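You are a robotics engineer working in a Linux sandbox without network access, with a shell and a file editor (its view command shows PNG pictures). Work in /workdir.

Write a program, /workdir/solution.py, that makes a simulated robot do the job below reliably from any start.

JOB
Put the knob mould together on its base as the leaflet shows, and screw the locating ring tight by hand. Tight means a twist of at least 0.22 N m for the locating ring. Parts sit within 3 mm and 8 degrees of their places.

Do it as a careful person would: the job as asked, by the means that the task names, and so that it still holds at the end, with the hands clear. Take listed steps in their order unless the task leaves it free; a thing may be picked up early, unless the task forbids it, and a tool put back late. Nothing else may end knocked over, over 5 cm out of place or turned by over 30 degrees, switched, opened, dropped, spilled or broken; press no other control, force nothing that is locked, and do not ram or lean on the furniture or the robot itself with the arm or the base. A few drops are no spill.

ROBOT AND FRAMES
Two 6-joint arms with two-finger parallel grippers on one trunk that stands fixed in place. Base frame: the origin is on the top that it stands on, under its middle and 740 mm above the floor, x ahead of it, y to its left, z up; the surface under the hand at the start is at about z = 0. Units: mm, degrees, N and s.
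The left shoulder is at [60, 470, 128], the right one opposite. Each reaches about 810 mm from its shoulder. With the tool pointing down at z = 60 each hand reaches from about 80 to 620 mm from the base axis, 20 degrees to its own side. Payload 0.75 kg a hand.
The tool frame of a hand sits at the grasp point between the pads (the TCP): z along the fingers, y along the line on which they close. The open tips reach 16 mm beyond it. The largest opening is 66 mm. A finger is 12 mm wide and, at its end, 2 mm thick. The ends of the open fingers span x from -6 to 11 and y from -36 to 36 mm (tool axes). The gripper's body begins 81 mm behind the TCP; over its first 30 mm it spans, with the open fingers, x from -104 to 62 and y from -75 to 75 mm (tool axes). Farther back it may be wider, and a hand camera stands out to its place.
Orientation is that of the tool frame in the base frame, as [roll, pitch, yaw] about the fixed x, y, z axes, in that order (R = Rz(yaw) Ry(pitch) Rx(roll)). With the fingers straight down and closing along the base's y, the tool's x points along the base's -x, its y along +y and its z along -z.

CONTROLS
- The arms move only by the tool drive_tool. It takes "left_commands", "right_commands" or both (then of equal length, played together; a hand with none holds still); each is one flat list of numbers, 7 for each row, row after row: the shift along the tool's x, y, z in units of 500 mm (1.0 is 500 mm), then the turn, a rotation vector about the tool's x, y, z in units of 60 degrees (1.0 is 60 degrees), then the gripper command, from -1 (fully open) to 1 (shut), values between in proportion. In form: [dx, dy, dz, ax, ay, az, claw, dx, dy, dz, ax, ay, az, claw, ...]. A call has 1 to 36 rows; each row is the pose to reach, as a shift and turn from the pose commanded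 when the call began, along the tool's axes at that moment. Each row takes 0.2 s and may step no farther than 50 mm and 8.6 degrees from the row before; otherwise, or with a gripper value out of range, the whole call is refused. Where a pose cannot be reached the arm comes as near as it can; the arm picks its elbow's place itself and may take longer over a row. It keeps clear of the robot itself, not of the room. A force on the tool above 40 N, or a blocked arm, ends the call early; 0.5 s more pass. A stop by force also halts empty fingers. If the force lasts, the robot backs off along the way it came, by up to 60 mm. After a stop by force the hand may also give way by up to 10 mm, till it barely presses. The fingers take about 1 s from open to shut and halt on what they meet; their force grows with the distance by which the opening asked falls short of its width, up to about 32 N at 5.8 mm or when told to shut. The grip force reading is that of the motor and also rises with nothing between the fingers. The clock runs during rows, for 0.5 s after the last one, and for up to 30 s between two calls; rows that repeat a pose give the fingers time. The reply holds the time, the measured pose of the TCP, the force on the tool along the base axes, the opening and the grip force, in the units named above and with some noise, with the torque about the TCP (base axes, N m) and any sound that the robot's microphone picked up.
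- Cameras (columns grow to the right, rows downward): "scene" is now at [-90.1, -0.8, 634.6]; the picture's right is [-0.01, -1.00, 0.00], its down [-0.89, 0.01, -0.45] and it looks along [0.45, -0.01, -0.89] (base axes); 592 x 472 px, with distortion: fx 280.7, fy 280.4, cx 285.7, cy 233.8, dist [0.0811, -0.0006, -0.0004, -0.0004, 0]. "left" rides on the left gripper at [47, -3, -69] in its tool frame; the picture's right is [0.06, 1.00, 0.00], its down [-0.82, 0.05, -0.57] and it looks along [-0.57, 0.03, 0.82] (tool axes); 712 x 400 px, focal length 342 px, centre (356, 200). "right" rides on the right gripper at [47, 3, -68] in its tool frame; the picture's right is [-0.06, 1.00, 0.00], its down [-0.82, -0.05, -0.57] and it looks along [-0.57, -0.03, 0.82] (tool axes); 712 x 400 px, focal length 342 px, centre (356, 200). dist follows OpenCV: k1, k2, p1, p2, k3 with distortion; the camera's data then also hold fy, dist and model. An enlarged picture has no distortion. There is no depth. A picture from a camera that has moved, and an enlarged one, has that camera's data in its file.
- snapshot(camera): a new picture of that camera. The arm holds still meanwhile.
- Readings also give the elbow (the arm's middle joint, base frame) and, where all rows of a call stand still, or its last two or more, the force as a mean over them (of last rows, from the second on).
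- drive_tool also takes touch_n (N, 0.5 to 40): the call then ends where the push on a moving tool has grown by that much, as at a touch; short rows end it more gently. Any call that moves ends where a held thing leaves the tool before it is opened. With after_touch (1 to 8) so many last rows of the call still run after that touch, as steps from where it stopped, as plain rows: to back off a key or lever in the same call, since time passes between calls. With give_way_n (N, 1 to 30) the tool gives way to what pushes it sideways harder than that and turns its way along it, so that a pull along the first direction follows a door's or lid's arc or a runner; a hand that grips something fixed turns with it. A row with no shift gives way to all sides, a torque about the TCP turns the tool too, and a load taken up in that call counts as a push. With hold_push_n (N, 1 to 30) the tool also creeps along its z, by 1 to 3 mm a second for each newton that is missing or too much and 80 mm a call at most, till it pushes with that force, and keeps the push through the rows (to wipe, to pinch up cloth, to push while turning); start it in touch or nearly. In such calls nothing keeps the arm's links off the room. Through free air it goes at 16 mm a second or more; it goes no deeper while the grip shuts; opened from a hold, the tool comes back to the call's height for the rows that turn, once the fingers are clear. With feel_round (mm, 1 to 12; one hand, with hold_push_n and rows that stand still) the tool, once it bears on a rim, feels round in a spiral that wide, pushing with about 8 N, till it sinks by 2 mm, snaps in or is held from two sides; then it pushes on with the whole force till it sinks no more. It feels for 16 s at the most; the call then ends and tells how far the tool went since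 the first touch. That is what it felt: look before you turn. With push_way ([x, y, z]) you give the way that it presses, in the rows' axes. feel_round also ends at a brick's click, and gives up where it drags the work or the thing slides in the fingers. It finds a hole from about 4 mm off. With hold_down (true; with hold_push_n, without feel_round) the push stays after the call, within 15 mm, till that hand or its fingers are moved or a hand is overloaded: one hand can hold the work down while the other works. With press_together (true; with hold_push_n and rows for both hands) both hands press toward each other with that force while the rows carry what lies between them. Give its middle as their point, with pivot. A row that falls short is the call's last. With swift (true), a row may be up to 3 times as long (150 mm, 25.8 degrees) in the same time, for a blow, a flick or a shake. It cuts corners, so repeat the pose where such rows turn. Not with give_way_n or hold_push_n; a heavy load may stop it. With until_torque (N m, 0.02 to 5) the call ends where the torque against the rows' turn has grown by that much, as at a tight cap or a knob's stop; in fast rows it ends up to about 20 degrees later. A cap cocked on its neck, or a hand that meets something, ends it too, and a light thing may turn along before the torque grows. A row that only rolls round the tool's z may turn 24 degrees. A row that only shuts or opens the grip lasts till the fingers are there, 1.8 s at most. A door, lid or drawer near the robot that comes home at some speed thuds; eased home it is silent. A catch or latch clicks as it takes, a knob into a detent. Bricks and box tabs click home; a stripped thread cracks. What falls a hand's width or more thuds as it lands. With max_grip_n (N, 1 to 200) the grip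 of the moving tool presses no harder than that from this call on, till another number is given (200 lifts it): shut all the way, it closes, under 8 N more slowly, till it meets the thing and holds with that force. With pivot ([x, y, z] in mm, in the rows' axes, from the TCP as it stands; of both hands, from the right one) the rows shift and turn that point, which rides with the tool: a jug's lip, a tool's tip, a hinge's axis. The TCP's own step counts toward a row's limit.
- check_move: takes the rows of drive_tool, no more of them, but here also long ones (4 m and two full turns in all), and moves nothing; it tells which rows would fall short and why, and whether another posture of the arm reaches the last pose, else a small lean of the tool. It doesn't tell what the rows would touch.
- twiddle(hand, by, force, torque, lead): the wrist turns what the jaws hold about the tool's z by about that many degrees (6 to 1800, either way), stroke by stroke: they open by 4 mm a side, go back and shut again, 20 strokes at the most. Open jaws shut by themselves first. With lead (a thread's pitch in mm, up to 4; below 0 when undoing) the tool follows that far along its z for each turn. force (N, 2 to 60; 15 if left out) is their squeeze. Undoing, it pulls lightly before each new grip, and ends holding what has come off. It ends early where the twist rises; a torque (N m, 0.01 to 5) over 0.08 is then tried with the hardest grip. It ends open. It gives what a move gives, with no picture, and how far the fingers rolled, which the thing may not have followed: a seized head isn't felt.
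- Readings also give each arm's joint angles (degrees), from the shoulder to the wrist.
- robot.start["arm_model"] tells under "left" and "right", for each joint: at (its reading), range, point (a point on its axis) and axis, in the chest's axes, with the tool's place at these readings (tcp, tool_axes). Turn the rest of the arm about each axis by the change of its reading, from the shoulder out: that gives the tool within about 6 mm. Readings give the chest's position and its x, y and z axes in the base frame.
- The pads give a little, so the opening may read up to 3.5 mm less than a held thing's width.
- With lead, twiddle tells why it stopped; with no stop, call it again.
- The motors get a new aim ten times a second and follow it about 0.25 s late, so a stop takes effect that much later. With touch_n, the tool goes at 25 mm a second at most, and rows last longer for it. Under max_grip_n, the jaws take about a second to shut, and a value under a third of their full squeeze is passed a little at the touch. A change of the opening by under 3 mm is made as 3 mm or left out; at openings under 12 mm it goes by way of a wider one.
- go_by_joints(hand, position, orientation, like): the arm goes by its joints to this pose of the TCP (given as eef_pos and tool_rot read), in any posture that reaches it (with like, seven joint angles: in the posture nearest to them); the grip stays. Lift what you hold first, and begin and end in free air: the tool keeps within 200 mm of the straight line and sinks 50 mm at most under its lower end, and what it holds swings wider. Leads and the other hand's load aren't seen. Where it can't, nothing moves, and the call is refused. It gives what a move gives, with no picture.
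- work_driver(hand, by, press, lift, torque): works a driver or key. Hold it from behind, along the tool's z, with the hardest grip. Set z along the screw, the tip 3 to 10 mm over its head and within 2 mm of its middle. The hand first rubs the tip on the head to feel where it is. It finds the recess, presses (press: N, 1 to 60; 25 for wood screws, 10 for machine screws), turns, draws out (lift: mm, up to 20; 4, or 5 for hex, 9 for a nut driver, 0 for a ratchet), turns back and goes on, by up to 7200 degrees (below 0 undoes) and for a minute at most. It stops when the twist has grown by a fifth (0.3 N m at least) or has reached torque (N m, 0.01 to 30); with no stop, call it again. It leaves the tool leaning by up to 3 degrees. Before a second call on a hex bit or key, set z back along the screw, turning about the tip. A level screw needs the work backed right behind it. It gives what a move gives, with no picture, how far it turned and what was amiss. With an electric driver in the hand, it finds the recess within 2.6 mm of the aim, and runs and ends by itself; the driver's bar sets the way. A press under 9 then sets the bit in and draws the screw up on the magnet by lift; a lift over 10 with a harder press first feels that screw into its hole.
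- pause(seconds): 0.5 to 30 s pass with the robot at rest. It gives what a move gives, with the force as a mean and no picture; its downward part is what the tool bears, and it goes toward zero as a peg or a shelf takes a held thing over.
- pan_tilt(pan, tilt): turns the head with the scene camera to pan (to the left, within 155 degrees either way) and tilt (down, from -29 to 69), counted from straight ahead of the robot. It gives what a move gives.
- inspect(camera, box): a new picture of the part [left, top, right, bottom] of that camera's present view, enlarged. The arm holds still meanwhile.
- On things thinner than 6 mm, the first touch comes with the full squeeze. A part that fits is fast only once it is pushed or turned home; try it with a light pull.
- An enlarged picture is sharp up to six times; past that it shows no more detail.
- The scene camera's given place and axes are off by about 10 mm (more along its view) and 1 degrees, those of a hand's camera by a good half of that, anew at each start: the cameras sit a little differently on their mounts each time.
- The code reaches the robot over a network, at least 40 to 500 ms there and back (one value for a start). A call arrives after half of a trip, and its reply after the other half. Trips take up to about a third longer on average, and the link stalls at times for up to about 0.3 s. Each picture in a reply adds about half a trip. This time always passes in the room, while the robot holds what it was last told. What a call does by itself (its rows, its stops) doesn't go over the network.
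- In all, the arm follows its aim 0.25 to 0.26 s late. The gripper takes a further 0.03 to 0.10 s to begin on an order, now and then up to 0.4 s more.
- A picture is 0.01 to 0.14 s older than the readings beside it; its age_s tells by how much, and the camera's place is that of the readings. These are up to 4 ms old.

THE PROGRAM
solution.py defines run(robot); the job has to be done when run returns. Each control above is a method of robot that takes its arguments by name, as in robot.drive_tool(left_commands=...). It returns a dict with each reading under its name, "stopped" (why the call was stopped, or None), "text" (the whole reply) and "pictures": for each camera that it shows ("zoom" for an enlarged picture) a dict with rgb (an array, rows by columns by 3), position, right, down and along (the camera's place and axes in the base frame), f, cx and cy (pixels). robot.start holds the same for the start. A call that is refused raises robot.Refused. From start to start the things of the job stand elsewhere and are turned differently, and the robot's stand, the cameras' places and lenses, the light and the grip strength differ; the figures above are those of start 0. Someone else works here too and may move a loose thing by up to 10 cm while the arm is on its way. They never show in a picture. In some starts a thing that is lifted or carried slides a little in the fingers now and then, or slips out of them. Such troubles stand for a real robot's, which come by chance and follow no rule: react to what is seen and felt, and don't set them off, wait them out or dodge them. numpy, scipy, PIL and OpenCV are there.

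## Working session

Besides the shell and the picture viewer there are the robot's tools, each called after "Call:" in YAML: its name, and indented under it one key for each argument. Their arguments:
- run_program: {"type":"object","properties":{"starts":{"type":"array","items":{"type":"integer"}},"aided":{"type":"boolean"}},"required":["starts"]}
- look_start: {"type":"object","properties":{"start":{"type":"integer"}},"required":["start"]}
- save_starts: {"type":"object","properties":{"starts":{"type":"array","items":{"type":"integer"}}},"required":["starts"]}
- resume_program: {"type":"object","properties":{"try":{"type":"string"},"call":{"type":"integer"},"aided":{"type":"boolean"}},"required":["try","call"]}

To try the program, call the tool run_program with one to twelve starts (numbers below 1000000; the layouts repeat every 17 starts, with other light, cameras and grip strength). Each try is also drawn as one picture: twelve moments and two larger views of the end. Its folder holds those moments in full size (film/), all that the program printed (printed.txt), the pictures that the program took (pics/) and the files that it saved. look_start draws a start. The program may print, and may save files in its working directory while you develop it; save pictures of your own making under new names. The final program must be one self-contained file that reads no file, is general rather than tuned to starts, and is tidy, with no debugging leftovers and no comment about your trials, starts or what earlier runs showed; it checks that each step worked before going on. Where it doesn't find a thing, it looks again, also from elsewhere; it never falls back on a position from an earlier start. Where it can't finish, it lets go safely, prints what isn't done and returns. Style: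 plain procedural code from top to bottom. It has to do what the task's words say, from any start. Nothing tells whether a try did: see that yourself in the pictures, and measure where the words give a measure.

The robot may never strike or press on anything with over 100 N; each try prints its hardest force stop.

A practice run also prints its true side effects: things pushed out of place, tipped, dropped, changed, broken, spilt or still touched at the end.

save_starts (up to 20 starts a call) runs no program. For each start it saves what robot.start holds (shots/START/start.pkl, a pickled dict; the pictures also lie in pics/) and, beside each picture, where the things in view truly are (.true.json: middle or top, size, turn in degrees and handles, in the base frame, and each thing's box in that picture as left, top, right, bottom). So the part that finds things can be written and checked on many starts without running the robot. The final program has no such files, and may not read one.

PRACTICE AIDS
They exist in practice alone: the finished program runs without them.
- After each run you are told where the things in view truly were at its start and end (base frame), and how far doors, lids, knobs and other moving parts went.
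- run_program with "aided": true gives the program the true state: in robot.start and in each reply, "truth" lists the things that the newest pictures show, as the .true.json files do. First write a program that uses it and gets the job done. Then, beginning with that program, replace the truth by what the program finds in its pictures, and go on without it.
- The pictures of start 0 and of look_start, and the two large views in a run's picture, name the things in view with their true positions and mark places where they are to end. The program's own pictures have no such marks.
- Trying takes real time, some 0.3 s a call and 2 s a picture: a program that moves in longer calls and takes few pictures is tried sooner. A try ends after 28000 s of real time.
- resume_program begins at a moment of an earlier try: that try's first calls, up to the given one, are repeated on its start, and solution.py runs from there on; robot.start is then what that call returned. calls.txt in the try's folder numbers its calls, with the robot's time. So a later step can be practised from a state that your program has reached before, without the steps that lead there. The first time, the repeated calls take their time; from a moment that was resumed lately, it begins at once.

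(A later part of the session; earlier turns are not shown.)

```bash
cd /workdir && cat src/a_geom.py src/b_fit.py src/c_arm.py
```

```text
import contextlib
import functools
import itertools
import math

import cv2
import numpy as np
from scipy.optimize import least_squares
from scipy.spatial import ConvexHull
from scipy.spatial.transform import Rotation

DEG = math.pi / 180
UP = np.array([0.0, 0.0, 1.0])


class Trouble(Exception):
    """A step could not be done."""


# ---------------------------------------------------------------- poses (4 x 4 matrices, mm and radians)

def pose(rotation=np.eye(3), place=(0, 0, 0)):
    matrix = np.eye(4)
    matrix[:3, :3] = rotation
    matrix[:3, 3] = place
    return matrix


def shift(x=0.0, y=0.0, z=0.0):
    return pose(place=(x, y, z))


def turn(axis, angle):
    """Turn about the x (0), y (1) or z (2) axis."""
    matrix = np.eye(4)
    i, j = (axis + 1) % 3, (axis + 2) % 3
    matrix[i, i] = matrix[j, j] = math.cos(angle)
    matrix[j, i] = math.sin(angle)
    matrix[i, j] = -matrix[j, i]
    return matrix


def invert(matrix):
    return pose(matrix[:3, :3].T, -matrix[:3, :3].T @ matrix[:3, 3])


def carry(matrix, points):
    return np.asarray(points, float) @ matrix[:3, :3].T + matrix[:3, 3]


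def from_vector(vector):
    return pose(cv2.Rodrigues(np.array(vector[3:], float))[0], vector[:3])


def to_vector(matrix):
    return np.r_[matrix[:3, 3], Rotation.from_matrix(matrix[:3, :3]).as_rotvec()]


def norm(vector):
    return float(np.linalg.norm(vector))


def heading(vector):
    return math.atan2(vector[1], vector[0])


def spun(matrix, angle):
    """A pose, turned about the upright through its own origin."""
    return pose(turn(2, angle)[:3, :3] @ matrix[:3, :3], matrix[:3, 3])


def slant_of(matrix):
    return math.acos(min(1.0, max(-1.0, matrix[2, 2])))


def upright(matrix):
    return slant_of(matrix) < 45 * DEG


def tool_axes(azimuth, pitch):
    """Fingers down, camera looking toward azimuth, fingers leaning that way by pitch."""
    return turn(2, azimuth) @ turn(1, math.pi - pitch)


def hull(points, margin=0.0):
    """A convex solid: 24 planes [nx, ny, nz, d] with n . p + d < 0 inside, and 24 corners [x, y, z, 1]."""
    planes = np.unique(ConvexHull(points).equations.round(4), axis=0) - (0, 0, 0, margin)
    return np.array([np.resize(planes, (24, 4)), np.resize(np.c_[points, np.ones(len(points))], (24, 4))])


def box(x0, x1, y0, y1, z0, z1):
    return hull([(x, y, z) for x in (x0, x1) for y in (y0, y1) for z in (z0, z1)])


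def post(x, y, radius, z0, z1):
    angles = np.arange(12) * math.pi / 6
    return hull([(x + radius * math.cos(a), y + radius * math.sin(a), z) for a in angles for z in (z0, z1)])


def placed(matrix, solids):
    return list(np.reshape(solids, (-1, 2, 24, 4)) @ np.array([invert(matrix), matrix.T]))


def clearance(these, those):
    """The gap between two sets of solids, at the least; below zero they overlap."""
    these, those = np.reshape(these, (-1, 2, 24, 4)), np.reshape(those, (-1, 2, 24, 4))
    gaps = []
    for one, other in ((these, those), (those, these)):
        heights = other[:, 1].transpose(1, 0, 2).reshape(-1, 4) @ one[:, 0].transpose(1, 0, 2).reshape(-1, 4).T
        gaps.append(heights.reshape(24, len(other), 24, len(one)).min(0).max(1))
    return float(np.maximum(gaps[0], gaps[1].T).min(initial=999))


def hidden(solids, eye, points):
    """Which points have a solid between them and the eye."""
    rays, behind = points - eye, np.zeros(len(points), bool)
    for planes, _ in solids:
        slope = planes[:, :3] @ rays.T
        cross = -(planes[:, :3] @ eye + planes[:, 3] + 0.2)[:, None] / np.where(abs(slope) < 1e-9, 1e-9, slope)
        behind |= np.where(slope <= -1e-9, cross, 0).max(0, initial=0) < np.where(slope > -1e-9, cross, 1).min(0, initial=1)
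    return behind


# ---------------------------------------------------------------- edge models and their fit to pictures

# An edge is a row of points [x, y, z, step to the next point, depth under the surface that it is seen in].

def segment(start, end):
    start, end = np.array(start, float), np.array(end, float)
    count = max(2, int(norm(end - start)))
    step = (end - start) / count
    return np.c_[start + np.outer(np.arange(1, count), step), np.tile(np.r_[step, 0], (count - 1, 1))]


def circle(x, y, z, radius, depth=0.0):
    count = int(2 * math.pi * radius) + 12
    angles = np.arange(count) * 2 * math.pi / count
    cos, sin, step, none = np.cos(angles), np.sin(angles), 2 * math.pi * radius / count, np.zeros(count)
    return np.c_[x + radius * cos, y + radius * sin, z + none, -step * sin, step * cos, none, depth + none]


def loop(x0, x1, y0, y1, z):
    corners = [(x0, y0, z), (x1, y0, z), (x1, y1, z), (x0, y1, z)]
    return list(zip(corners, corners[1:] + corners))


def shape(boxes=(), rods=(), rims=(), lines=(), cores=()):
    """Boxes (x0, x1, y0, y1, z0, z1) and upright rods (x, y, radius, z0, z1) show edges and hide what is
    behind them. Rims (x, y, z, radius[, depth]) and lines only show; cores only hide."""
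    lines = list(lines)
    for x0, x1, y0, y1, z0, z1 in boxes:
        lines += loop(x0, x1, y0, y1, z0) + loop(x0, x1, y0, y1, z1)
        lines += [((x, y, z0), (x, y, z1)) for x in (x0, x1) for y in (y0, y1)]
    return {'edges': np.vstack([circle(*rim) for rim in rims] + [segment(*line) for line in lines]), 'rods': rods,
            'solids': [box(*sides) for sides in boxes] + [post(*rod) for rod in rods] + list(cores)}


def outline(model, eye):
    edges = [model['edges']]
    for x, y, radius, z0, z1 in model['rods']:
        away = eye[:2] - (x, y)
        spread = math.acos(min(1.0, radius / max(norm(away), 1e-6)))
        for angle in (heading(away) + spread, heading(away) - spread):
            foot = (x + radius * math.cos(angle), y + radius * math.sin(angle))
            edges.append(segment((*foot, z0), (*foot, z1)))
    return np.vstack(edges)


def project(view, points):
    """Pixels of points that are given in the camera's frame."""
    return points[..., :2] / np.maximum(points[..., 2:], 1.0) * view['f'] + view['centre']


def rays(view, pixels):
    pixels = np.asarray(pixels, float)
    flat = (pixels - view['centre']) / view['f']
    return np.concatenate([flat, np.ones(pixels.shape[:-1] + (1,))], -1)


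def on_level(view, pixels, height):
    """Where the rays through these pixels meet a level plane."""
    way, eye = rays(view, pixels) @ view['camera'][:3, :3].T, view['camera'][:3, 3]
    return eye + way * (height - eye[2]) / np.minimum(way[..., 2:], -0.02)


def inside(view, pixels, margin=4):
    return ((pixels > margin) & (pixels < np.array(view['rgb'].shape[1::-1]) - 1 - margin)).all(-1)


def visible(view, camera, model, place, blockers):
    """The edge points of a model that a view shows, and the edges' normals in the picture."""
    relative = invert(camera) @ place
    edges = outline(model, invert(relative)[:3, 3])
    near = carry(relative, edges[:, :3])
    pixels = project(view, near)
    step = project(view, near + edges[:, 3:6] @ relative[:3, :3].T) - pixels
    length = np.linalg.norm(step, axis=1)
    keep = inside(view, pixels) & (near[:, 2] > 20) & (length * near[:, 2] > 0.15 * view['f'])
    keep &= np.diff(np.cumsum(np.minimum(length, 4) * keep) // 4, prepend=-1) > 0
    keep[keep] = view['clear'][tuple((pixels[keep, ::-1] // 4).astype(int).T)]
    keep[keep] = ~hidden(blockers, camera[:3, 3], carry(place, edges[keep, :3] + edges[keep, 6:] * UP))
    return edges[keep, :3], step[keep, ::-1] * (1, -1) / length[keep, None]


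def toned(view):
    return cv2.GaussianBlur(cv2.sqrt(np.float32(view['rgb']) + 4) * 8, (0, 0), 0.8)


def edge_field(view, blur):
    """The way across the edges near each pixel, as a vector with twice its angle."""
    image = toned(view)
    gx, gy = cv2.Sobel(image, -1, 1, 0) / 8, cv2.Sobel(image, -1, 0, 1) / 8
    field = np.dstack([(gx * gx - gy * gy).sum(2), 2 * (gx * gy).sum(2)])
    field /= (gx * gx + gy * gy).sum(2)[..., None] + 6
    return cv2.GaussianBlur(field, (0, 0), blur)


def nearest_edges(image, pixels, normals, reach):
    """How far along each normal the likeliest edge lies, and whether there is one."""
    steps = np.arange(-reach - 1.5, reach + 1.6, 0.5)
    profile = 0
    for side in (-1.5, 0, 1.5):
        line = (pixels + side * normals[:, ::-1] * (1, -1))[:, None] + steps[:, None] * normals[:, None]
        profile = profile + cv2.remap(image, line.astype(np.float32), None, cv2.INTER_CUBIC,
                                      borderMode=cv2.BORDER_REPLICATE) / 3
    slope, steps = np.linalg.norm(profile[:, 2:] - profile[:, :-2], axis=2), steps[2:-2]
    before, here, after = slope[:, :-2], slope[:, 1:-1], slope[:, 2:]
    merit = ((here >= before) & (here > after) & (here > 1.8)) * np.minimum(here, 12) ** 0.7 \
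        * np.exp(-(steps / reach) ** 2)
    best = np.arange(len(pixels)), merit.argmax(1)
    bend = np.minimum(before[best] - 2 * here[best] + after[best], -1e-6)
    return steps[best[1]] + 0.25 * (before[best] - after[best]) / bend, merit[best] > 0


def sightings(views, models, layout, x):
    """For each view and model: the pixels and normals of its visible edges, and how they move with x."""
    cameras, places = layout(x)
    nudged = [layout(x + 1e-3 * unit) for unit in np.eye(len(x))]
    solids = [solid for model, place in zip(models, places) for solid in placed(place, model['solids'])]
    found = []
    for i, view in enumerate(views):
        for j, model in enumerate(models):
            points, normals = visible(view, cameras[i], model, places[j], solids + view['blockers'])
            if len(points) > 2:
                pixels = project(view, carry(invert(cameras[i]) @ places[j], points))
                moved = [project(view, carry(invert(c[i]) @ p[j], points)) for c, p in nudged]
                depth = float(np.median(carry(invert(cameras[i]) @ places[j], points)[:, 2]))
                found.append({'view': i, 'model': j, 'pixels': pixels, 'normals': normals,
                              'slopes': (np.array(moved) - pixels) / 1e-3, 'noise': 0.3 + 0.06 * view['f'] / depth})
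    return found


def search(views, models, layout, x, free, tries=3000):
    """Vary the free entries of x widely, then ever less, for the most edges under the models' outlines."""
    random, x, free = np.random.default_rng(0), np.array(x, float), list(free)
    seen = [s for s in sightings(views, models, layout, x) if abs(s['slopes'][free]).max() > 0.05]
    if not seen:
        return x
    trials = np.vstack([np.zeros(len(free)), random.normal(size=(tries, len(free)))]).astype(np.float32)
    spread = max(np.median(np.linalg.norm(np.linalg.norm(s['slopes'][free], axis=0), axis=1)) for s in seen)
    for blur in (min(5.0, 1.5 + spread / 8), min(3.0, 1.2 + spread / 16), 1.3, 1.0):
        fields = {i: edge_field(views[i], blur) for i in {s['view'] for s in seen}}
        merit = -0.004 / blur * ((x[free] + trials) ** 2).sum(1)
        for s in seen:
            some = slice(None, None, 1 + len(s['pixels']) // 200)
            nx, ny = s['normals'][some].T
            pixels = s['pixels'][some] + np.tensordot(trials, s['slopes'][free][:, some], 1)
            field = cv2.remap(fields[s['view']], pixels.astype(np.float32), None, cv2.INTER_LINEAR)
            share = math.sqrt(len(s['pixels'])) / sum(math.sqrt(len(t['pixels'])) for t in seen)
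            merit += share * (field[..., 0] * (nx * nx - ny * ny) + field[..., 1] * 2 * nx * ny).mean(1)
        best = trials[np.argsort(-merit)[:25]]
        jitter = random.normal(size=(tries // 50, 25, len(free))) * random.uniform(0.1, 1, (tries // 50, 25, 1))
        sway = np.maximum(np.max([abs(s['slopes'][free]).mean(1).max(1) for s in seen], 0), 2 * blur)
        trials = np.vstack([best, (best + jitter * 1.5 * blur / sway).reshape(-1, len(free))]).astype(np.float32)
    x[free] += best[0]
    return x


def refine(views, models, layout, x, reaches=(4, 2.5, 1.5)):
    """Pull the models onto the nearest edges. layout(x) gives the poses of the cameras and of the models;
    x is expected to be about 0 +- 1. Returns x, its covariance and, per view and model, the edge points
    that were borne out and those that were looked for."""
    x, images = np.array(x, float), [toned(view) for view in views]
    weight, borne, sought = np.eye(len(x)), *np.zeros((2, len(views), len(models)))
    for reach in reaches:
        seen = sightings(views, models, layout, x)
        for s in seen:
            s['gaps'], s['met'] = nearest_edges(images[s['view']], s['pixels'], s['normals'], reach + s['noise'])
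            s['rows'] = (s['slopes'] * s['normals']).sum(2).T
        step = np.zeros(len(x))
        for _ in range(6):
            weight, pull = np.eye(len(x)), -x
            for s in seen:
                miss = (s['gaps'] - s['rows'] @ step) / max(s['noise'] * 1.5, reach * 0.4)
                trust = s['met'] / (1 + miss ** 2) ** 2 / s['noise'] ** 2 / max(1.0, len(miss) / 60)
                weight, pull = weight + (s['rows'].T * trust) @ s['rows'], pull + (s['rows'].T * trust) @ s['gaps']
                borne[s['view'], s['model']] = (s['met'] & (abs(miss) < 1.3)).sum()
                sought[s['view'], s['model']] = len(miss)
            step = np.linalg.solve(weight, pull)
        x += step
    return {'x': x, 'covariance': np.linalg.inv(weight), 'borne': borne, 'sought': sought,
            'support': borne.sum(0) / np.maximum(sought.sum(0), 12)}

# ---------------------------------------------------------------- arm kinematics
# Joints: waist, shoulder, elbow, forearm roll, wrist pitch, wrist roll.

JOINT_LOW = np.array([-150, -165, 16, -110, 14, -165]) * DEG
JOINT_HIGH = np.array([150, -12, 150, 110, 121, 165]) * DEG


def frames(arm, q):
    """The frames at the elbow, the wrist and the tool."""
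    elbow = shift(*arm['shoulder']) @ turn(2, q[0]) @ turn(1, q[1]) @ shift(arm['upper']) @ turn(1, q[2])
    wrist = elbow @ turn(0, q[3]) @ shift(arm['fore']) @ turn(1, q[4])
    return elbow, wrist, wrist @ turn(0, q[5]) @ shift(arm['hand']) @ turn(1, math.pi / 2)


def forward(arm, q):
    return frames(arm, q)[2]


def inverse(arm, tool):
    """Joints for a tool pose; out of reach, the arm comes out stretched toward it."""
    wrist = tool[:3, 3] - arm['hand'] * tool[:3, 2] - arm['shoulder']
    upper, fore = arm['upper'], arm['fore']
    elbow = math.acos(min(1.0, max(-1.0, (wrist @ wrist - upper ** 2 - fore ** 2) / (2 * upper * fore))))
    shoulder = -math.atan2(wrist[2], math.hypot(wrist[0], wrist[1])) \
        - math.atan2(fore * math.sin(elbow), upper + fore * math.cos(elbow))
    rest = (turn(2, heading(wrist)) @ turn(1, shoulder + elbow)).T @ tool @ turn(1, -math.pi / 2)
    return np.array([heading(wrist), shoulder, elbow, math.atan2(rest[1, 0], -rest[2, 0]),
                     math.acos(min(1.0, max(-1.0, rest[0, 0]))), math.atan2(rest[0, 1], rest[0, 2])])


def joint_room(q):
    """How far the joints are from their limits; below zero they are beyond."""
    return float(min((q - JOINT_LOW).min(), (JOINT_HIGH - q).min()))


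def weight_load(arm, q):
    """The share of the arm's own weight that bends each joint, about 1 on a level shoulder."""
    elbow, wrist, tool = frames(arm, q)
    out = np.array([math.cos(q[0]), math.sin(q[0]), 0.0])
    hand = 0.8 * (carry(tool, (-10, 0, -100)) - wrist[:3, 3])
    fore = hand + 1.3 * (wrist[:3, 3] - elbow[:3, 3])
    upper = fore + 2.2 * (elbow[:3, 3] - arm['shoulder'])
    moment = np.cross(UP, hand)
    return np.array([0, upper @ out, fore @ out, moment @ elbow[:3, 0], moment @ wrist[:3, 1], 0]) / 1000


def joint_error(arm, q):
    """True joints minus read joints."""
    return arm['offset'] + arm['give'] * weight_load(arm, q)


def true_tool(arm):
    return forward(arm, arm['q'])


def held_pose(arm):
    return arm['sway'] @ true_tool(arm) @ arm['grip']


def other_arm(world, arm):
    return world['arms']['right' if arm['side'] > 0 else 'left']


def reported_camera(picture):
    left, _, right = np.linalg.svd(np.c_[picture['right'], picture['down'], picture['along']])
    return pose(left @ right, picture['position'])


def reported_tool(reply, name):
    return pose(Rotation.from_euler('xyz', reply[name + '_tool_rot'], degrees=True).as_matrix(),
                reply[name + '_eef_pos'])


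def take_readings(world, reply):
    for name, arm in world['arms'].items():
        arm['read'] = inverse(arm, reported_tool(reply, name))
        arm['q'] = arm['read'] + joint_error(arm, arm['read'])
        arm['width'] = reply[name + '_width']
        arm['force'], arm['twist'] = reply[name + '_ft_force'][2], reply[name + '_ft_torque'][2]
    world['clock'] = reply['clock']  #dev


def new_arm(start, name):
    model = start['arm_model'][name]
    points = np.array(model['point'])
    picture = start['pictures'][name]
    mount = invert(reported_tool(start, name)) @ reported_camera(picture)
    return {'name': name, 'side': 1 if name == 'left' else -1,
            'shoulder': points[1] + start['chest position'],
            'upper': norm(points[3] - points[1]), 'fore': norm(points[5] - points[3]),
            'hand': norm(np.array(model['tcp']) - points[5]),
            'lens': {'f': picture['f'], 'centre': np.array([picture['cx'], picture['cy']]),
                     'size': np.array(picture['rgb'].shape[1::-1])},
            'offset': np.zeros(6), 'give': np.zeros(6), 'mount': mount,
            'lead': np.zeros((2, 6)), 'aim': None, 'claw': -1.0, 'held': None, 'sway': np.eye(4), 'scans': 0}
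```

```bash
cd /workdir && cat src/d_models.py src/e_move.py
```

```text
# ---------------------------------------------------------------- the hand and the parts (mm)

@functools.cache
def finger_solids(width, margin=0.0):
    """The two fingers in the tool's frame, grown by a margin."""
    solids = []
    for side in (1, -1):
        corners = [(-0.4, 0, 16), (9.4, 0, 16), (-0.4, 2.2, 16), (9.4, 2.2, 16), (-17.3, 4.7, -30), (19, 4.7, -30),
                   (-14, 18, -20), (16.6, 18, -20), (-30, 9, -62), (25, 9, -62), (-30, 40, -62), (25, 40, -62)]
        solids.append(hull([(x, side * (width / 2 + y), z) for x, y, z in corners], margin))
    return solids


def finger_model(width):
    lines = []
    for side in (1, -1):
        y = side * width / 2
        lines += [((-0.39, y, 16), (9.39, y, 16)), ((-0.39, y, 16), (-17.24, y + side * 4.7, -30)),
                  ((9.39, y + side * 2.23, 16), (16.6, y + side * 17.91, -20))]
    return shape(lines=lines)


HAND = [box(-104, 62, -34, 34, -150, -81), box(-45, 45, -75, 75, -150, -76), box(30, 66, -26, 26, -90, -52),
        box(-35, 35, -45, 45, -235, -150)]
FOREARM, UPPER_ARM = [box(-30, 310, -45, 45, -35, 35)], [box(0, 320, -50, 50, -45, 45)]


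def arm_solids(arm, q, width):
    elbow, _, tool = frames(arm, q)
    return placed(tool, finger_solids(round(width)) + HAND) + placed(elbow, FOREARM) \
        + placed(shift(*arm['shoulder']) @ turn(2, q[0]) @ turn(1, q[1]), UPPER_ARM)


LEAFLET = hull([(x, y, z) for x, z in ((0, 0), (94, 265), (99, 265), (193, 0)) for y in (-212, 212)])


def holes(ys, top, radius, bevel):
    """The rims of bevelled holes in a row along y."""
    return [rim for y in ys for rim in ((0, y, top, radius + bevel), (0, y, top - bevel, radius, bevel))]


BASE = shape(boxes=[(-27, 27, 48, 80, 14, 48), (-27, 27, -80, -48, 14, 48)], rods=[(0, 0, 5, 14, 32)],
             rims=holes((64, -64), 48, 6.1, 1.2) + [(0, 0, 34, 3), (0, 0, 32, 5), (0, 0, 14, 5)],
             lines=loop(-45, 45, -100, 100, 1.5) + loop(-45, 45, -100, 100, 12.5) + loop(-43.5, 43.5, -98.5, 98.5, 14),
             cores=[hull([(a * (45 - inset), b * (100 - inset), z) for a in (1, -1) for b in (1, -1)
                          for z, inset in ((0, 0), (12.5, 0), (14, 1.5))])])


def turned_part(pieces, rims=()):
    """A round part from its pieces (radius, z0, z1, bevel at the foot, bevel at the top)."""
    rods = [(0, 0, radius, z0 + foot, z1 - top) for radius, z0, z1, foot, top in pieces]
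    own = {rim for radius, z0, z1, foot, top in pieces
           for rim in ((0, 0, z0 + foot, radius), (0, 0, z1 - top, radius), (0, 0, z1, radius - top))}
    return dict(shape(rods=rods, rims=sorted(own) + list(rims)), radius=max(piece[0] for piece in pieces), length=pieces[-1][2])


# colour: as colours() gives it; top: width, length and height of what shows from above;
# hold: the width to grip, and the height of the fingertips.
PARTS = {
    'ejector plate': {
        'model': shape(boxes=[(-27, 27, -47, 47, 0, 14)], rims=holes((27, -27), 14, 3.1, 1) + [(0, 0, 14, 5.15)]),
        'count': 1, 'colour': (-0.45, -0.27, -0.45), 'spread': (0.16, 0.16, 0.55), 'top': (54, 94, 14), 'hold': (54, 3)},
    'core plate': {
        'model': shape(boxes=[(-27, 27, -80, 80, 0, 18)],
                       rims=holes((27, -27), 18, 12.15, 1) + [(0, 64, 18, 6.15), (0, -64, 18, 6.15)]),
        'count': 1, 'colour': (-0.44, -0.25, 0.8), 'spread': (0.16, 0.11, 0.6), 'top': (54, 160, 18), 'hold': (54, 3)},
    'cavity plate': {
        'model': shape(boxes=[(-27, 27, -80, 80, 0, 20)], cores=[post(0, 0, 15.5, 20, 26.9)],
                       rims=[(0, 64, 20, 6.15), (0, -64, 20, 6.15), (0, 0, 27, 14.2), (0, 0, 27, 12.2)]),
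        'count': 1, 'colour': (-0.13, -0.6, 0.0), 'spread': (0.22, 0.25, 0.9), 'top': (54, 160, 20), 'hold': (54, 4)},
    'spring': {
        'model': turned_part([(7.38, 0, 18.8, 0.8, 0.75)], holes([0], 18.8, 3.95, 1) + [(0, 0, 0, 4.95)]),
        'count': 2, 'colour': (-1.3, -0.13, -0.15), 'spread': (0.55, 0.2, 0.8), 'top': (14, 14, 12), 'hold': (15, 5)},
    'core insert': {
        'model': turned_part([(12, 0, 10, 1, 0), (8, 10, 20, 0, 1)], [(0, 0, 20, 3.2), (0, 0, 0, 4.2)]),
        'count': 2, 'colour': (-0.65, 0.55, 0.1), 'spread': (0.22, 0.3, 0.9), 'top': (22, 22, 12), 'hold': (16, 11.5)},
    'sprue bush': {
        'model': turned_part([(6, 0, 20, 1, 0), (11, 20, 35, 0, 1)], [(0, 0, 35, 2.5), (0, 0, 0, 4.5)]),
        'count': 1, 'colour': (-0.95, 0.23, 0.1), 'spread': (0.25, 0.18, 0.9), 'top': (20, 20, 30), 'hold': (22, 28)},
    'locating ring': {
        'model': turned_part([(21.1, 0, 19, 0, 1.1)], [(0, 0, 19, 7), (0, 0, 0, 16.3)]),
        'count': 1, 'colour': (-0.43, -0.27, -0.45), 'spread': (0.16, 0.16, 0.55), 'top': (40, 40, 16), 'hold': (42, 4)},
    'rack': {
        'model': shape(boxes=[(-20, 20, -125, 125, 0, 24)]),
        'count': 1, 'colour': (-0.47, -0.14, 0.75), 'spread': (0.16, 0.13, 0.6), 'top': (40, 250, 24), 'hold': (40, 4)},
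    'ejector pin': {'model': turned_part([(3, 0, 60, 0.8, 0.8)]), 'count': 2, 'top': (6, 6, 60), 'hold': (6, 27)},
    'guide pillar': {'model': turned_part([(6, 0, 66, 1.5, 1.5)]), 'count': 2, 'top': (12, 12, 66), 'hold': (12, 34)}}
RACK_HOLES = [shift(0, y, 4) for y in (-100, -50, 0, 50, 100)]
RODS = ('ejector pin', 'guide pillar')
REVERSIBLE = RODS + ('spring',)
PUSH_FITS = ('core insert', 'sprue bush')
ROUND = REVERSIBLE + PUSH_FITS + ('locating ring',)

# Parts that have fallen: the slants of their axes at which they come to rest, those at which they can be put
# down (from under 45 degrees they drop upright), and where along the axis they are taken.
FALLEN = {'ejector pin': ((0, 62, 75, 90), (90,), 42), 'guide pillar': ((0, 62, 75, 90), (90,), 44),
          'spring': ((0, 90), (15, 90), 9.4), 'core insert': ((0, 90, 114, 180), (35, 114), 5),
          'sprue bush': ((0, 76, 90, 180), (95,), 29), 'locating ring': ((0, 90, 180), (25, 100), 9.5)}
LEANING = (18, 62, 75)  # a plate or a rod stays at these slants only against something


# ---------------------------------------------------------------- moving the arms
# A joint stops short of its aim by a lag that depends on the way it last went. The aims lead by that lag.

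def lags(arm, q):
    """Aim minus reading, for joints that go down (row 0) and up (row 1)."""
    _, shoulder, elbow, roll, _, _ = weight_load(arm, q)
    plate = arm['held'] is not None and arm['held']['kind'] not in ROUND
    return arm['lead'] + DEG * np.array(
        [[-0.15, -0.6 - 2.3 * shoulder - 0.5 * plate, -2.3 * elbow - 0.2 * plate, -0.15 - 8 * roll, -0.2, -0.2],
         [0.15, 0.3 - 0.7 * shoulder - 0.25 * plate, -0.2 * plate, 0.15 - 8 * roll, 0.2, 0.2]])


def as_rows(arm, aims):
    """The argument that drives the tool through these joint aims; a turn may grow past half a circle."""
    back, rows, last = invert(forward(arm, arm['aim'])), [], np.zeros(3)
    for q in aims:
        step = to_vector(back @ forward(arm, q))
        last = min(step[3:], step[3:] * (1 - 2 * math.pi / max(norm(step[3:]), 1e-6)), key=lambda twist: norm(twist - last))
        rows += [float(value) for value in (*step[:3] / 500, *last / (60 * DEG), arm['claw'])]
    return {arm['name'] + '_commands': rows}


def in_steps(arm, start, end, stride=45.0):
    """Joint values from start to end, so near each other that each can be a row."""
    tools = [forward(arm, start + (end - start) * t) for t in np.linspace(0, 1, 9)]
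    steps = np.array([to_vector(invert(a) @ b) for a, b in zip(tools, tools[1:])])
    size = max(np.linalg.norm(steps[:, :3], axis=1).max() / stride, np.linalg.norm(steps[:, 3:], axis=1).max() / (7.5 * DEG))
    count = int(8 * size) + 1
    return [start + (end - start) * (k + 1) / count for k in range(count)]


def allowed(world, arm, waypoints):
    """Whether the robot would follow this way of true joint values."""
    aims = [arm['aim']] + [q - joint_error(arm, q) for q in waypoints]
    path = [a + (b - a) * t for a, b in zip(aims, aims[1:]) for t in np.linspace(0, 1, 36 // len(waypoints) + 1)[1:]]
    try:
        text = world['robot'].check_move(**as_rows(arm, path))['text']
    except world['robot'].Refused as refusal:
        text = str(refusal)
    if 'every row' not in text: print('NOT ALLOWED', (waypoints[-1] / DEG).round(), text)  #dev
    return 'every row' in text


def release(arm, state):
    arm['held'].update(pose=held_pose(arm), state=state)
    arm['held'], arm['lead'] = None, arm['own lead']


def check_grip(arm):
    thing = arm['held']
    if thing and not -4.5 < arm['width'] - thing['girth'] < 1.5:
        release(arm, 'lost')
        thing['pose'][2, 3] = 0
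        raise Trouble(f"the {thing['kind']} is not between the fingers")


def send(world, arm, aims, **options):
    """Drive through these joint aims."""
    aims = [q for start, end in zip([arm['aim']] + aims, aims) for q in in_steps(arm, start, end, 48.0)]
    for first in range(0, len(aims), 36):
        some = aims[first:first + 36]
        rows = as_rows(arm, some)
        if abs(some[-1] - arm['aim']).max() > 2 * DEG and 'every row' not in world['robot'].check_move(**rows)['text']:
            print(world['robot'].check_move(**rows)['text'][:200])  #dev
            raise Trouble(f"the {arm['name']} arm cannot go that way")
        reply = world['robot'].drive_tool(**rows, **options)
        before = arm['read']  #dev
        take_readings(world, reply)
        LOG.append((arm['name'], arm['held'] and arm['held']['kind'], arm['aim'], np.array(some), before, arm['read'], reply[arm['name'] + '_ft_force'], reply[arm['name'] + '_ft_torque']))  #dev
        arm['aim'] = arm['read'] + lags(arm, arm['read']).mean(0) if reply['stopped'] else some[-1]
        odd(reply)  #dev
        check_grip(arm)
        if reply['stopped']:
            raise Trouble(f"the {arm['name']} arm was stopped ({reply['stopped']})")


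def steer(world, arm, path, nudge=False, learn=True):
    """Follow a path of true joint values. A nudge of the wrist makes the robot take up even a tiny change."""
    aims, last, began = [], arm['read'], arm['read']
    way, aim = np.zeros(6, int), arm['aim']
    for q in path:
        read = q - joint_error(arm, q)
        moves = abs(read - last) > 0.02 * DEG
        turned = moves & (way != np.sign(read - last))
        way = np.where(moves, np.sign(read - last), way).astype(int)
        if turned.any() and len(path) > 1:
            aims.append(np.where(turned, last + lags(arm, last)[(way > 0) * 1, range(6)], aim))
        aim = np.where(moves, read + lags(arm, read)[(way > 0) * 1, range(6)], aim)
        aims.append(aim)
        last = np.where(moves, read, last)
    if nudge:
        aim = np.where(way == 0, last + lags(arm, last).mean(0), aim)
        aims[-1], way[5] = aim, way[5] or 1
        aim[5] = last[5] + lags(arm, last)[int(way[5] > 0), 5]
        aims.insert(-1, aim - (0, 0, 0, 0, 0, way[5] * 2 * DEG))
    send(world, arm, aims + [aim] * 2)
    if learn:
        moved = way * (arm['read'] - began) > 0.1 * DEG
        miss = aim - arm['read'] - lags(arm, arm['read'])[(way > 0) * 1, range(6)]
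        for joint in np.flatnonzero(way):
            if moved[joint] or nudge:
                arm['lead'][int(way[joint] > 0), joint] += np.clip(miss[joint], -DEG, DEG) * (0.7 if nudge else 0.4)
        if not arm['held']:  # a greater lag comes from touching something
            arm['lead'][:, :3] = np.clip(arm['lead'][:, :3], -0.5 * DEG, 0.5 * DEG)


def go_home(world, arm):
    """The robot's own move to the home pose, which also makes its commanded pose known again."""
    arm['aim'] = arm['home'] - joint_error(arm, arm['home'])
    tool = forward(arm, arm['aim'])
    angles = Rotation.from_matrix(tool[:3, :3]).as_euler('xyz', degrees=True)
    take_readings(world, world['robot'].go_by_joints(hand=arm['name'], position=tool[:3, 3].tolist(),
                                                     orientation=angles.tolist()))


def glide(world, arm, waypoints):
    """Go by the joints through free air."""
    aims, last = [arm['aim']], arm['read']
    for q in waypoints:
        read = q - joint_error(arm, q)
        start, end = aims[-1], read + lags(arm, read)[(read > last) * 1, range(6)]
        count = int(1.6 * len(in_steps(arm, start, end, 25.0 if arm['held'] else 42.0))) + 2
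        aims += [start + (end - start) * (1 - math.cos(angle)) / 2 for angle in np.linspace(0, math.pi, count + 1)[1:]]
        last = read
    arm['sway'] = np.eye(4)
    send(world, arm, aims[1:] + aims[-1:] * 2)


def straight(arm, tool, stride):
    """Joint values along the straight line to a tool pose."""
    start = true_tool(arm)
    step = to_vector(invert(start) @ tool)
    count = int(max(norm(step[:3]) / stride, norm(step[3:]) / (4 * DEG))) + 1
    return [inverse(arm, start @ from_vector(step * (k + 1) / count)) for k in range(count)]


def slide(world, arm, tool, stride=12.0, learn=True):
    steer(world, arm, straight(arm, tool, stride), learn=learn)


def settle(world, arm, tool, tip=np.zeros(3), tolerance=0.4, rounds=7):
    """Bring a point of the tool to its place. What is left of a miss to the side is made up by the wrist,
    whose joints give the finest steps. Returns that miss."""
    goal = carry(tool, tip)
    for attempt in range(rounds + 1):
        now = true_tool(arm)
        miss, twist = goal - carry(now, tip), to_vector(tool @ invert(now))[3:]
        rough = abs(miss[2]) > 1.2 or norm(miss[:2]) > 2.5 or norm(twist[:2]) > 1.2 * DEG
        if VERBOSE: print('   settle', miss.round(2), (twist / DEG).round(2))  #dev
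        if attempt == rounds or not rough and norm(miss[:2]) < tolerance and abs(twist[2]) < tolerance * 0.8 * DEG:
            return norm(miss[:2])
        q = inverse(arm, tool)
        if not rough:
            nudged = [forward(arm, arm['q'] + 1e-4 * unit) for unit in np.eye(6)[3:]]
            slopes = [np.r_[(carry(t, tip) - carry(now, tip))[:2], to_vector(t @ invert(now))[5]] for t in nudged]
            q = arm['q'] + np.r_[0, 0, 0, np.linalg.solve(np.transpose(slopes), np.r_[miss[:2], twist[2]]) * 1e-4]
        steer(world, arm, [q], nudge=True)


WIDE_OPEN = 67


def set_jaws(world, arm, width):
    arm['claw'] = float(np.clip(1 - 2 * width / WIDE_OPEN, -1, 1))
    send(world, arm, [arm['aim']] * 3)


def roll_wrist(world, arm, angle, **options):
    send(world, arm, [arm['aim'] + (0, 0, 0, 0, 0, angle)] * 2, **options)


def relax(world, arm):
    """Stop pushing, and stay."""
    send(world, arm, [arm['read'] + lags(arm, arm['read']).mean(0)] * 2)


# How far the aim of each joint must lead for each N mm that it is to exert.
SOFTNESS = np.array([0.3, 0.22, 0.16, 0.8, 0.25, 3.0]) * DEG / 1000


def pressing(arm, q, point, force):
    """The joints to steer to, so that a point of the tool that rests at q pushes with this force."""
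    here = carry(forward(arm, q), point)
    levers = np.array([carry(forward(arm, q + 1e-4 * unit), point) - here for unit in np.eye(6)]) / 1e-4
    return q + SOFTNESS * (levers @ force)
```

```bash
cd /workdir && cat src/f_see.py src/g_plan.py
```

```text
# ---------------------------------------------------------------- taking pictures and calibrating the arms

def as_view(world, arm, picture):
    other = other_arm(world, arm)
    view = {'arm': arm, 'rgb': picture['rgb'], 'f': picture['f'], 'read': arm['read'], 'width': arm['width'],
            'centre': np.array([picture['cx'], picture['cy']]) - 0.5,
            'blockers': arm_solids(other, other['q'], other['width']) + world['tall']}
    return place_view(view)


def place_view(view):
    """Work out where the camera stood, and which parts of its picture the robot left clear."""
    arm = view['arm']
    view['camera'] = forward(arm, view['read'] + joint_error(arm, view['read'])) @ arm['mount']
    rows, columns = np.mgrid[2:view['rgb'].shape[0] + 2:4, 2:view['rgb'].shape[1] + 2:4]
    ways = rays(view, np.c_[columns.ravel(), rows.ravel()])
    covered = hidden(placed(invert(arm['mount']), finger_solids(round(view['width']), 1.0)), np.zeros(3), ways * 200)
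    view['clear'] = cv2.erode((~covered).reshape(rows.shape).astype(np.uint8), np.ones((3, 3))) > 0
    return view


def snap(world, arm, centre=None, span=None):
    """A picture of the hand's camera; with a centre and a span (mm), enlarged to show about that much."""
    if span is None:
        return as_view(world, arm, world['robot'].snapshot(camera=arm['name'])['pictures'][arm['name']])
    whole = arm['lens']
    near = carry(invert(true_tool(arm) @ arm['mount']), centre)
    half = whole['size'] / 2 * np.clip(span * whole['f'] / max(near[2], 30) / whole['size'][1], 1 / 6, 0.9)
    middle = np.clip(project(whole, near), half, whole['size'] - half)
    reply = world['robot'].inspect(camera=arm['name'], box=[int(edge) for edge in (*middle - half, *middle + half)])
    return as_view(world, arm, reply['pictures']['zoom'])


def fit_mount(arm, views):
    """Find the camera's true place on the hand from the fingers, which stay dark in all pictures.
    Returns whether they were made out."""
    rgb = np.minimum(np.sort([view['rgb'] for view in views], 0)[-2], 110)
    view = {'rgb': rgb, 'f': views[0]['f'], 'centre': views[0]['centre'], 'clear': views[0]['clear'] | True,
            'blockers': []}
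    models = [finger_model(views[0]['width'])]
    for scale, reaches in ((1, (12, 8, 4, 2)), (0.4, (4, 2)), (0.2, (4, 2, 1.5))):
        def layout(x):
            return [arm['mount'] @ from_vector(x * scale * np.array([6, 6, 7, 0.04, 0.04, 0.04]))], [np.eye(4)]
        fit = refine([view], models, layout, search([view], models, layout, np.zeros(6), range(6), tries=6000),
                     reaches=reaches)
        arm['mount'] = layout(fit['x'])[0][0]
    return fit['support'][0] > 0.7


def swayed(camera, about, x, reach, angle):
    """A camera's pose, shifted and turned about a point by x times reach (mm) and angle."""
    return shift(*about) @ from_vector(x * np.repeat([reach, angle], 3)) @ shift(*-np.array(about)) @ camera


def fit_camera(view, models, places, reach, angle):
    """Correct a view's camera on things whose places are known."""
    def layout(x):
        return [swayed(view['camera'], places[0][:3, 3], x, reach, angle)], places
    x = search([view], models, layout, np.zeros(6), range(6), tries=4000 if reach > 3 else 1000)
    fit = refine([view], models, layout, x, (8, 4, 2.5, 1.5) if reach > 3 else (3, 2, 1.5))
    fit['camera'] = layout(fit['x'])[0][0]
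    fit['spread'] = np.sqrt(np.diag(fit['covariance'])) * np.repeat([reach, angle], 3)
    return fit


def calibrate(world):
    """Find the joints' errors and the base's place from all sights of the base so far."""
    arms = list(world['arms'].values())
    start = world['base']['pose']

    def misses(x):
        for k, arm in enumerate(arms):
            arm['offset'] = x[12 * k:12 * k + 6] * 2.5 * DEG
            arm['give'] = x[12 * k + 6:12 * k + 12] * DEG
        world['base']['pose'] = shift(*x[24:26] * 50) @ start @ turn(2, x[26] * 0.2)
        rows = [x]
        for sight in world['sights']:
            arm = sight['arm']
            camera = forward(arm, sight['read'] + joint_error(arm, sight['read'])) @ arm['mount']
            miss = to_vector(invert(world['base']['pose']) @ camera @ sight['base'])
            sight['miss'] = miss  #dev
            rows.append(miss / np.hypot(sight['spread'], np.repeat([0.6, 0.15 * DEG], 3)))
        return np.concatenate(rows)

    x = np.r_[np.concatenate([np.r_[arm['offset'] / 2.5, arm['give']] for arm in arms]) / DEG, 0, 0, 0]
    x = least_squares(misses, x, max_nfev=4).x
    misses(least_squares(misses, x, loss='soft_l1', f_scale=2, max_nfev=8).x)
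    for arm in arms:
        arm['q'] = arm['read'] + joint_error(arm, arm['read'])


def note_sight(world, view, fit, base):
    world['sights'].append({'arm': view['arm'], 'read': view['read'], 'base': invert(fit['camera']) @ base,
                            'spread': fit['spread']})


# ---------------------------------------------------------------- finding things on the table

CELL, CORNER, GRID = 2.0, np.array([-60.0, -680.0]), (390, 710)


def colours(view):
    """Per pixel: green over red, green over blue and brightness, in logarithms, less those of the table."""
    if 'colours' not in view:
        red, green, blue = np.log(cv2.GaussianBlur(view['rgb'].astype(np.float32), (0, 0), 0.8) + 8).transpose(2, 0, 1)
        tones = np.dstack([green - red, green - blue, (red + green + blue) / 3])
        table = tones[(tones[..., 0] > 0.2) & (tones[..., 1] > 0.05)]
        view['colours'] = np.float16(tones - (np.median(table[::7], 0) if len(table) > 2000 else (0.43, 0.25, 4.5)))
    return np.float32(view['colours'])


def table_in_sight(view):
    """Which pixels of a view show the table nearby, or something low on it."""
    if 'table' not in view:
        rows, columns = np.indices(view['clear'].shape) * 4 + 2
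        pixels = np.c_[columns.ravel(), rows.ravel()]
        points, eye = on_level(view, pixels, 10.0), view['camera'][:3, 3]
        shown = (carry(invert(view['camera']), points)[:, 2] < 2.3 * eye[2]) & view['clear'].ravel()
        shown[shown] = ~hidden(view['blockers'], eye, points[shown])
        view['table'] = cv2.resize(np.uint8(shown.reshape(rows.shape)), view['rgb'].shape[1::-1])
    return view['table']


def from_above(view, image, height):
    """A view's image as it lies on a level plane, and which cells of that plane the view shows."""
    lens = np.array([[view['f'], 0, view['centre'][0]], [0, view['f'], view['centre'][1]], [0, 0, 1]])
    cells = np.array([[0, CELL, CORNER[0]], [CELL, 0, CORNER[1]], [0, 0, height], [0, 0, 1]])
    flat, shown = (cv2.warpPerspective(np.float32(layer), lens @ invert(view['camera'])[:3] @ cells, GRID[::-1],
                                       flags=cv2.WARP_INVERSE_MAP | cv2.INTER_LINEAR) for layer in (image, table_in_sight(view)))
    return flat, shown > 0.99


def table_map(views, height):
    """The table from above: how many views show each cell, in how many it is bare, and its colour if not."""
    shown, bare, colour = np.zeros(GRID), np.zeros(GRID), np.zeros(GRID + (3,))
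    for view in views:
        tones, seen = from_above(view, colours(view), height)
        plain = np.hypot(tones[..., 0], tones[..., 1]) < 0.27
        shown += seen
        bare += seen & plain
        colour += tones * (seen & ~plain)[..., None]
    return shown, bare, colour / np.maximum(shown - bare, 1)[..., None]


def patches(mask, colour):
    """The connected patches of a mask of the table, each with its middle, size, turn and colour."""
    mask = cv2.morphologyEx(mask.astype(np.uint8), cv2.MORPH_OPEN, np.ones((2, 2)))
    count, labels, stats, _ = cv2.connectedComponentsWithStats(mask)
    found = []
    for label in np.flatnonzero(stats[1:, 4] >= 12) + 1:
        cells = np.argwhere(labels == label)
        middle, size, angle = cv2.minAreaRect((cells * CELL + CORNER).astype(np.float32))
        found.append({'middle': np.array(middle), 'length': max(size) + CELL, 'width': min(size) + CELL,
                      'yaw': (angle + 90 * (size[1] > size[0])) * DEG, 'area': len(cells) * CELL ** 2,
                      'colour': np.median(colour[labels == label], 0), 'cells': cells * CELL + CORNER})
    return found


def matches(signal, pattern, yaws, count, apart):
    """The places on the table where a pattern of weighted rectangles (x0, x1, y0, y1) fits a signal best."""
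    reach = int(max(math.hypot(max(-x0, x1), max(-y0, y1)) for (x0, x1, y0, y1), _ in pattern) / CELL) + 1
    across, along = np.mgrid[-reach:reach + 1, -reach:reach + 1] * CELL
    best, best_yaw = np.full(GRID, -9.0), np.zeros(GRID)
    for yaw in yaws:
        x, y = across * math.cos(yaw) + along * math.sin(yaw), along * math.cos(yaw) - across * math.sin(yaw)
        areas = [((x >= x0) & (x < x1) & (y >= y0) & (y < y1), weight) for (x0, x1, y0, y1), weight in pattern]
        kernel = sum(area * weight / area.sum() for area, weight in areas)
        score = cv2.filter2D(np.float32(signal), -1, np.float32(kernel), borderType=cv2.BORDER_CONSTANT)
        best, best_yaw = np.maximum(best, score), np.where(score > best, yaw, best_yaw)
    found = []
    for _ in range(count):
        cell = np.unravel_index(best.argmax(), GRID)
        found.append((best[cell], shift(*np.array(cell) * CELL + CORNER) @ turn(2, best_yaw[cell])))
        cv2.circle(best, (int(cell[1]), int(cell[0])), int(apart / CELL), -9.0, -1)
    return found


def bare_round(view, camera, model, place):
    """The share of the table just round a model that a view shows to be bare."""
    corners = np.array(model['solids'])[:, 1, :, :2].reshape(-1, 2)
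    (x0, y0), (x1, y1) = corners.min(0) - 6, corners.max(0) + 6
    points = carry(place, np.vstack([segment(*line) for line in loop(x0, x1, y0, y1, 0)])[::3, :3])
    pixels = project(view, carry(invert(camera), points[~hidden(placed(place, model['solids']), camera[:3, 3], points)]))
    columns, rows = pixels[inside(view, pixels)].astype(int).T
    tones = colours(view)[rows, columns][view['clear'][rows // 4, columns // 4]]
    return (np.hypot(tones[:, 0], tones[:, 1]) < 0.27).sum() / max(len(tones), 0.25 * len(points))


def shows_base(view, fit, place):
    return fit['support'][0] > 0.55 and fit['borne'].sum() > 110 and bare_round(view, fit['camera'], BASE, place) > 0.8


def base_guesses(view):
    """Where a view has the base, going by its grey patches of about that size."""
    shown, bare, colour = table_map([view], 14.0)
    for patch in patches((shown > 0) & (bare == 0) & (abs(colour[..., 2]) < 0.8), colour):
        if 9000 < patch['area'] < 32000 and patch['length'] > 130 and 70 < patch['width'] < 140:
            missing = max(0.0, 100 - patch['length'] / 2) // 15 * 15
            for slip in {missing, -missing}:
                place = shift(*patch['middle']) @ turn(2, patch['yaw'] + math.pi / 2) @ shift(y=slip)
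                fit = fit_camera(view, [BASE], [place], 9, 3 * DEG)
                fit = fit_camera(dict(view, camera=fit['camera']), [BASE], [place], 4, 2 * DEG)
                if shows_base(view, fit, place):
                    yield {'view': view, 'fit': fit, 'place': place,
                           'pose': view['camera'] @ invert(fit['camera']) @ place}


def find_base(world, views):
    """Find the base in pictures of arms that are not calibrated yet. Returns whether it was found."""
    guesses = [guess for view in views for guess in base_guesses(view)]

    def near(one):
        return [other for other in guesses if norm(one['pose'][:3, 3] - other['pose'][:3, 3]) < 70]
    if not guesses:
        return False
    best = max(guesses, key=lambda one: sum(other['fit']['borne'].sum() for other in near(one)))
    yaw = (heading(best['pose'][:, 0]) + math.pi / 2) % math.pi - math.pi / 2
    world['base'] = {'pose': shift(*best['pose'][:2, 3]) @ turn(2, yaw)}
    for guess in near(best):
        flip = math.pi * (guess['pose'][:3, 0] @ world['base']['pose'][:3, 0] < 0)
        note_sight(world, guess['view'], guess['fit'], guess['place'] @ turn(2, flip))
    calibrate(world)
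    return True


def sight_base(world, view):
    """Add a view of the bare base to the calibration, if it shows it."""
    place = world['base']['pose']
    known = sum(sight['arm'] is view['arm'] for sight in world['sights'])
    fit = {'camera': place_view(view)['camera']}
    for reach in (20, 8, 4)[min(known, 2):]:
        fit = fit_camera(dict(view, camera=fit['camera']), [BASE], [place], reach, min(reach / 4, 3) * DEG)
    if shows_base(view, fit, place):
        world['sights'] = [sight for sight in world['sights'] if sight['read'] is not view['read']]
        note_sight(world, view, fit, place)
        calibrate(world)


# ---------------------------------------------------------------- free space

def robot_solids(arms):
    """The camera mast in the middle, and the foot of each arm."""
    for arm in arms.values():
        x, y, z = arm['shoulder']
        arm['foot'] = [post(x, y, 108, 0, 16), post(x, y, 76, 0, z + 35)]
    pole = hull([(x + a, b, z) for x, z in ((0, 110), (-90, 600)) for a in (-20, 20) for b in (-20, 20)])
    return [post(0, 0, 51, 0, 50), post(0, 0, 42, 50, 115), pole, box(-150, -30, -80, 80, 560, 720)]


def thing_solids(world, but=()):
    return [solid for thing in world['things'] if thing['state'] != 'held' and not any(thing is b for b in but)
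            for solid in placed(thing['pose'], thing['model']['solids'])]


def obstacles(world, but=None):
    return world['tall'] + thing_solids(world, [but]) + [foot for arm in world['arms'].values() for foot in arm['foot']]


def moving_solids(arm, q=None):
    """The arm and what it holds."""
    q = arm['q'] if q is None else q
    solids = arm_solids(arm, q, arm['width'])
    return solids + (placed(forward(arm, q) @ arm['grip'], arm['held']['model']['solids']) if arm['held'] else [])


def surroundings(world, arm, but=()):
    other = other_arm(world, arm)
    grown = np.array(moving_solids(other) + world['tall'])
    grown[:, 0, :, 3] -= 4
    return np.array(list(grown) + other['foot'] + world['unknown'] + thing_solids(world, but))


def room(arm, solids, around):
    """The gap between an arm's solids and the things round it, the table and its own foot."""
    solids = np.array(solids)
    hand = np.delete(solids, (6, 7), 0)
    low, high = solids[:, 1, :, :3].min((0, 1)) - 60, solids[:, 1, :, :3].max((0, 1)) + 60
    near = (around[:, 1, :, :3].max(1) > low).all(1) & (around[:, 1, :, :3].min(1) < high).all(1)
    return min(clearance(solids, around[near]) if near.any() else 60, clearance(hand, arm['foot'] + [solids[7]]) + 10,
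               hand[:, 1, :, 2].min() + 2)


def raised(arm, q, height, inward=0):
    """The joints with the hand at that height, drawn in or leant as far as its reach demands."""
    tool = forward(arm, q)
    out = np.r_[tool[:2, 3] - arm['shoulder'][:2], 0]
    out /= norm(out)
    for back, lean in ((0, 0), (0, 10), (30, 10), (60, 15), (-50, 0), (100, 20), (-100, 0), (150, 25)):
        place = np.r_[tool[:2, 3] - (back + inward) * out[:2], max(height, tool[2, 3])]
        lifted = inverse(arm, shift(*place) @ from_vector(np.r_[0, 0, 0, np.cross(out, UP) * lean * DEG]) @ pose(tool[:3, :3]))
        if joint_room(lifted) > 0:
            return lifted
    return q


def route(world, arm, goal):
    """Waypoints that keep the arm clear of everything on its way to these joint values, or None."""
    start, around = arm['q'], surroundings(world, arm)
    ends = [room(arm, moving_solids(arm, q), around) for q in (start, goal)]
    ways = [[goal]]
    for inward, height in itertools.product((0, 70, 140), (130, 180, 250, 340)):
        ups = [raised(arm, start, height, inward), raised(arm, goal, height, inward)]
        ways += [[ups[0], goal], [ups[1], goal], ups + [goal]]
    for inward, height in itertools.product((0, 70), (130, 250, 340)):
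        ways.append([raised(arm, start, height, inward), raised(arm, arm['home'], height), raised(arm, goal, height, inward), goal])
    for margin, way in itertools.product((35, 18, 8), ways):
        path = [q for a, b in zip([start] + way, way) for q in in_steps(arm, a, b, min(30, 1.5 * margin))]
        places = np.array([forward(arm, q)[:3, 3] for q in [start] + path])
        away = [np.linalg.norm(places - place, axis=1) * margin / 290 for place in places[[0, -1]]]
        need = np.minimum(margin, np.minimum(ends[0] + away[0], ends[1] + away[1]) - 2)
        if all(room(arm, moving_solids(arm, path[k]), around) >= need[k + 1]
               for k in sorted(range(len(path)), key=lambda k: k % 4)):
            return way
    return None


def travel(world, arm, goal):
    way = route(world, arm, goal)
    if way is None:
        raise Trouble(f"no free way for the {arm['name']} arm")
    glide(world, arm, way)


def viewpoint(arm, target, azimuth, pitch, distance, row):
    """Joints that put a point into that row of the camera's picture, in the middle column."""
    axes = tool_axes(azimuth, pitch) @ arm['mount']
    ray = axes[:3, :3] @ rays(arm['lens'], (arm['lens']['centre'][0], row))
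    return inverse(arm, pose(axes[:3, :3], target - ray / norm(ray) * distance) @ invert(arm['mount']))


def radial(arm, point):
    return heading(np.array(point[:2]) - arm['shoulder'][:2])


def go_look(world, arm, q):
    """Go to these joint values if there is room. Returns whether the arm went."""
    way = joint_room(q) > 0 and room(arm, moving_solids(arm, q), surroundings(world, arm)) > 25 and route(world, arm, q)
    if way and allowed(world, arm, way):
        glide(world, arm, way)
        return True
    return False


def park(world, arm):
    if norm(arm['q'] - arm['home']) > 8 * DEG:
        travel(world, arm, arm['home'])
        go_home(world, arm)


def park_both(world):
    for arm in world['arms'].values():
        park(world, arm)
```

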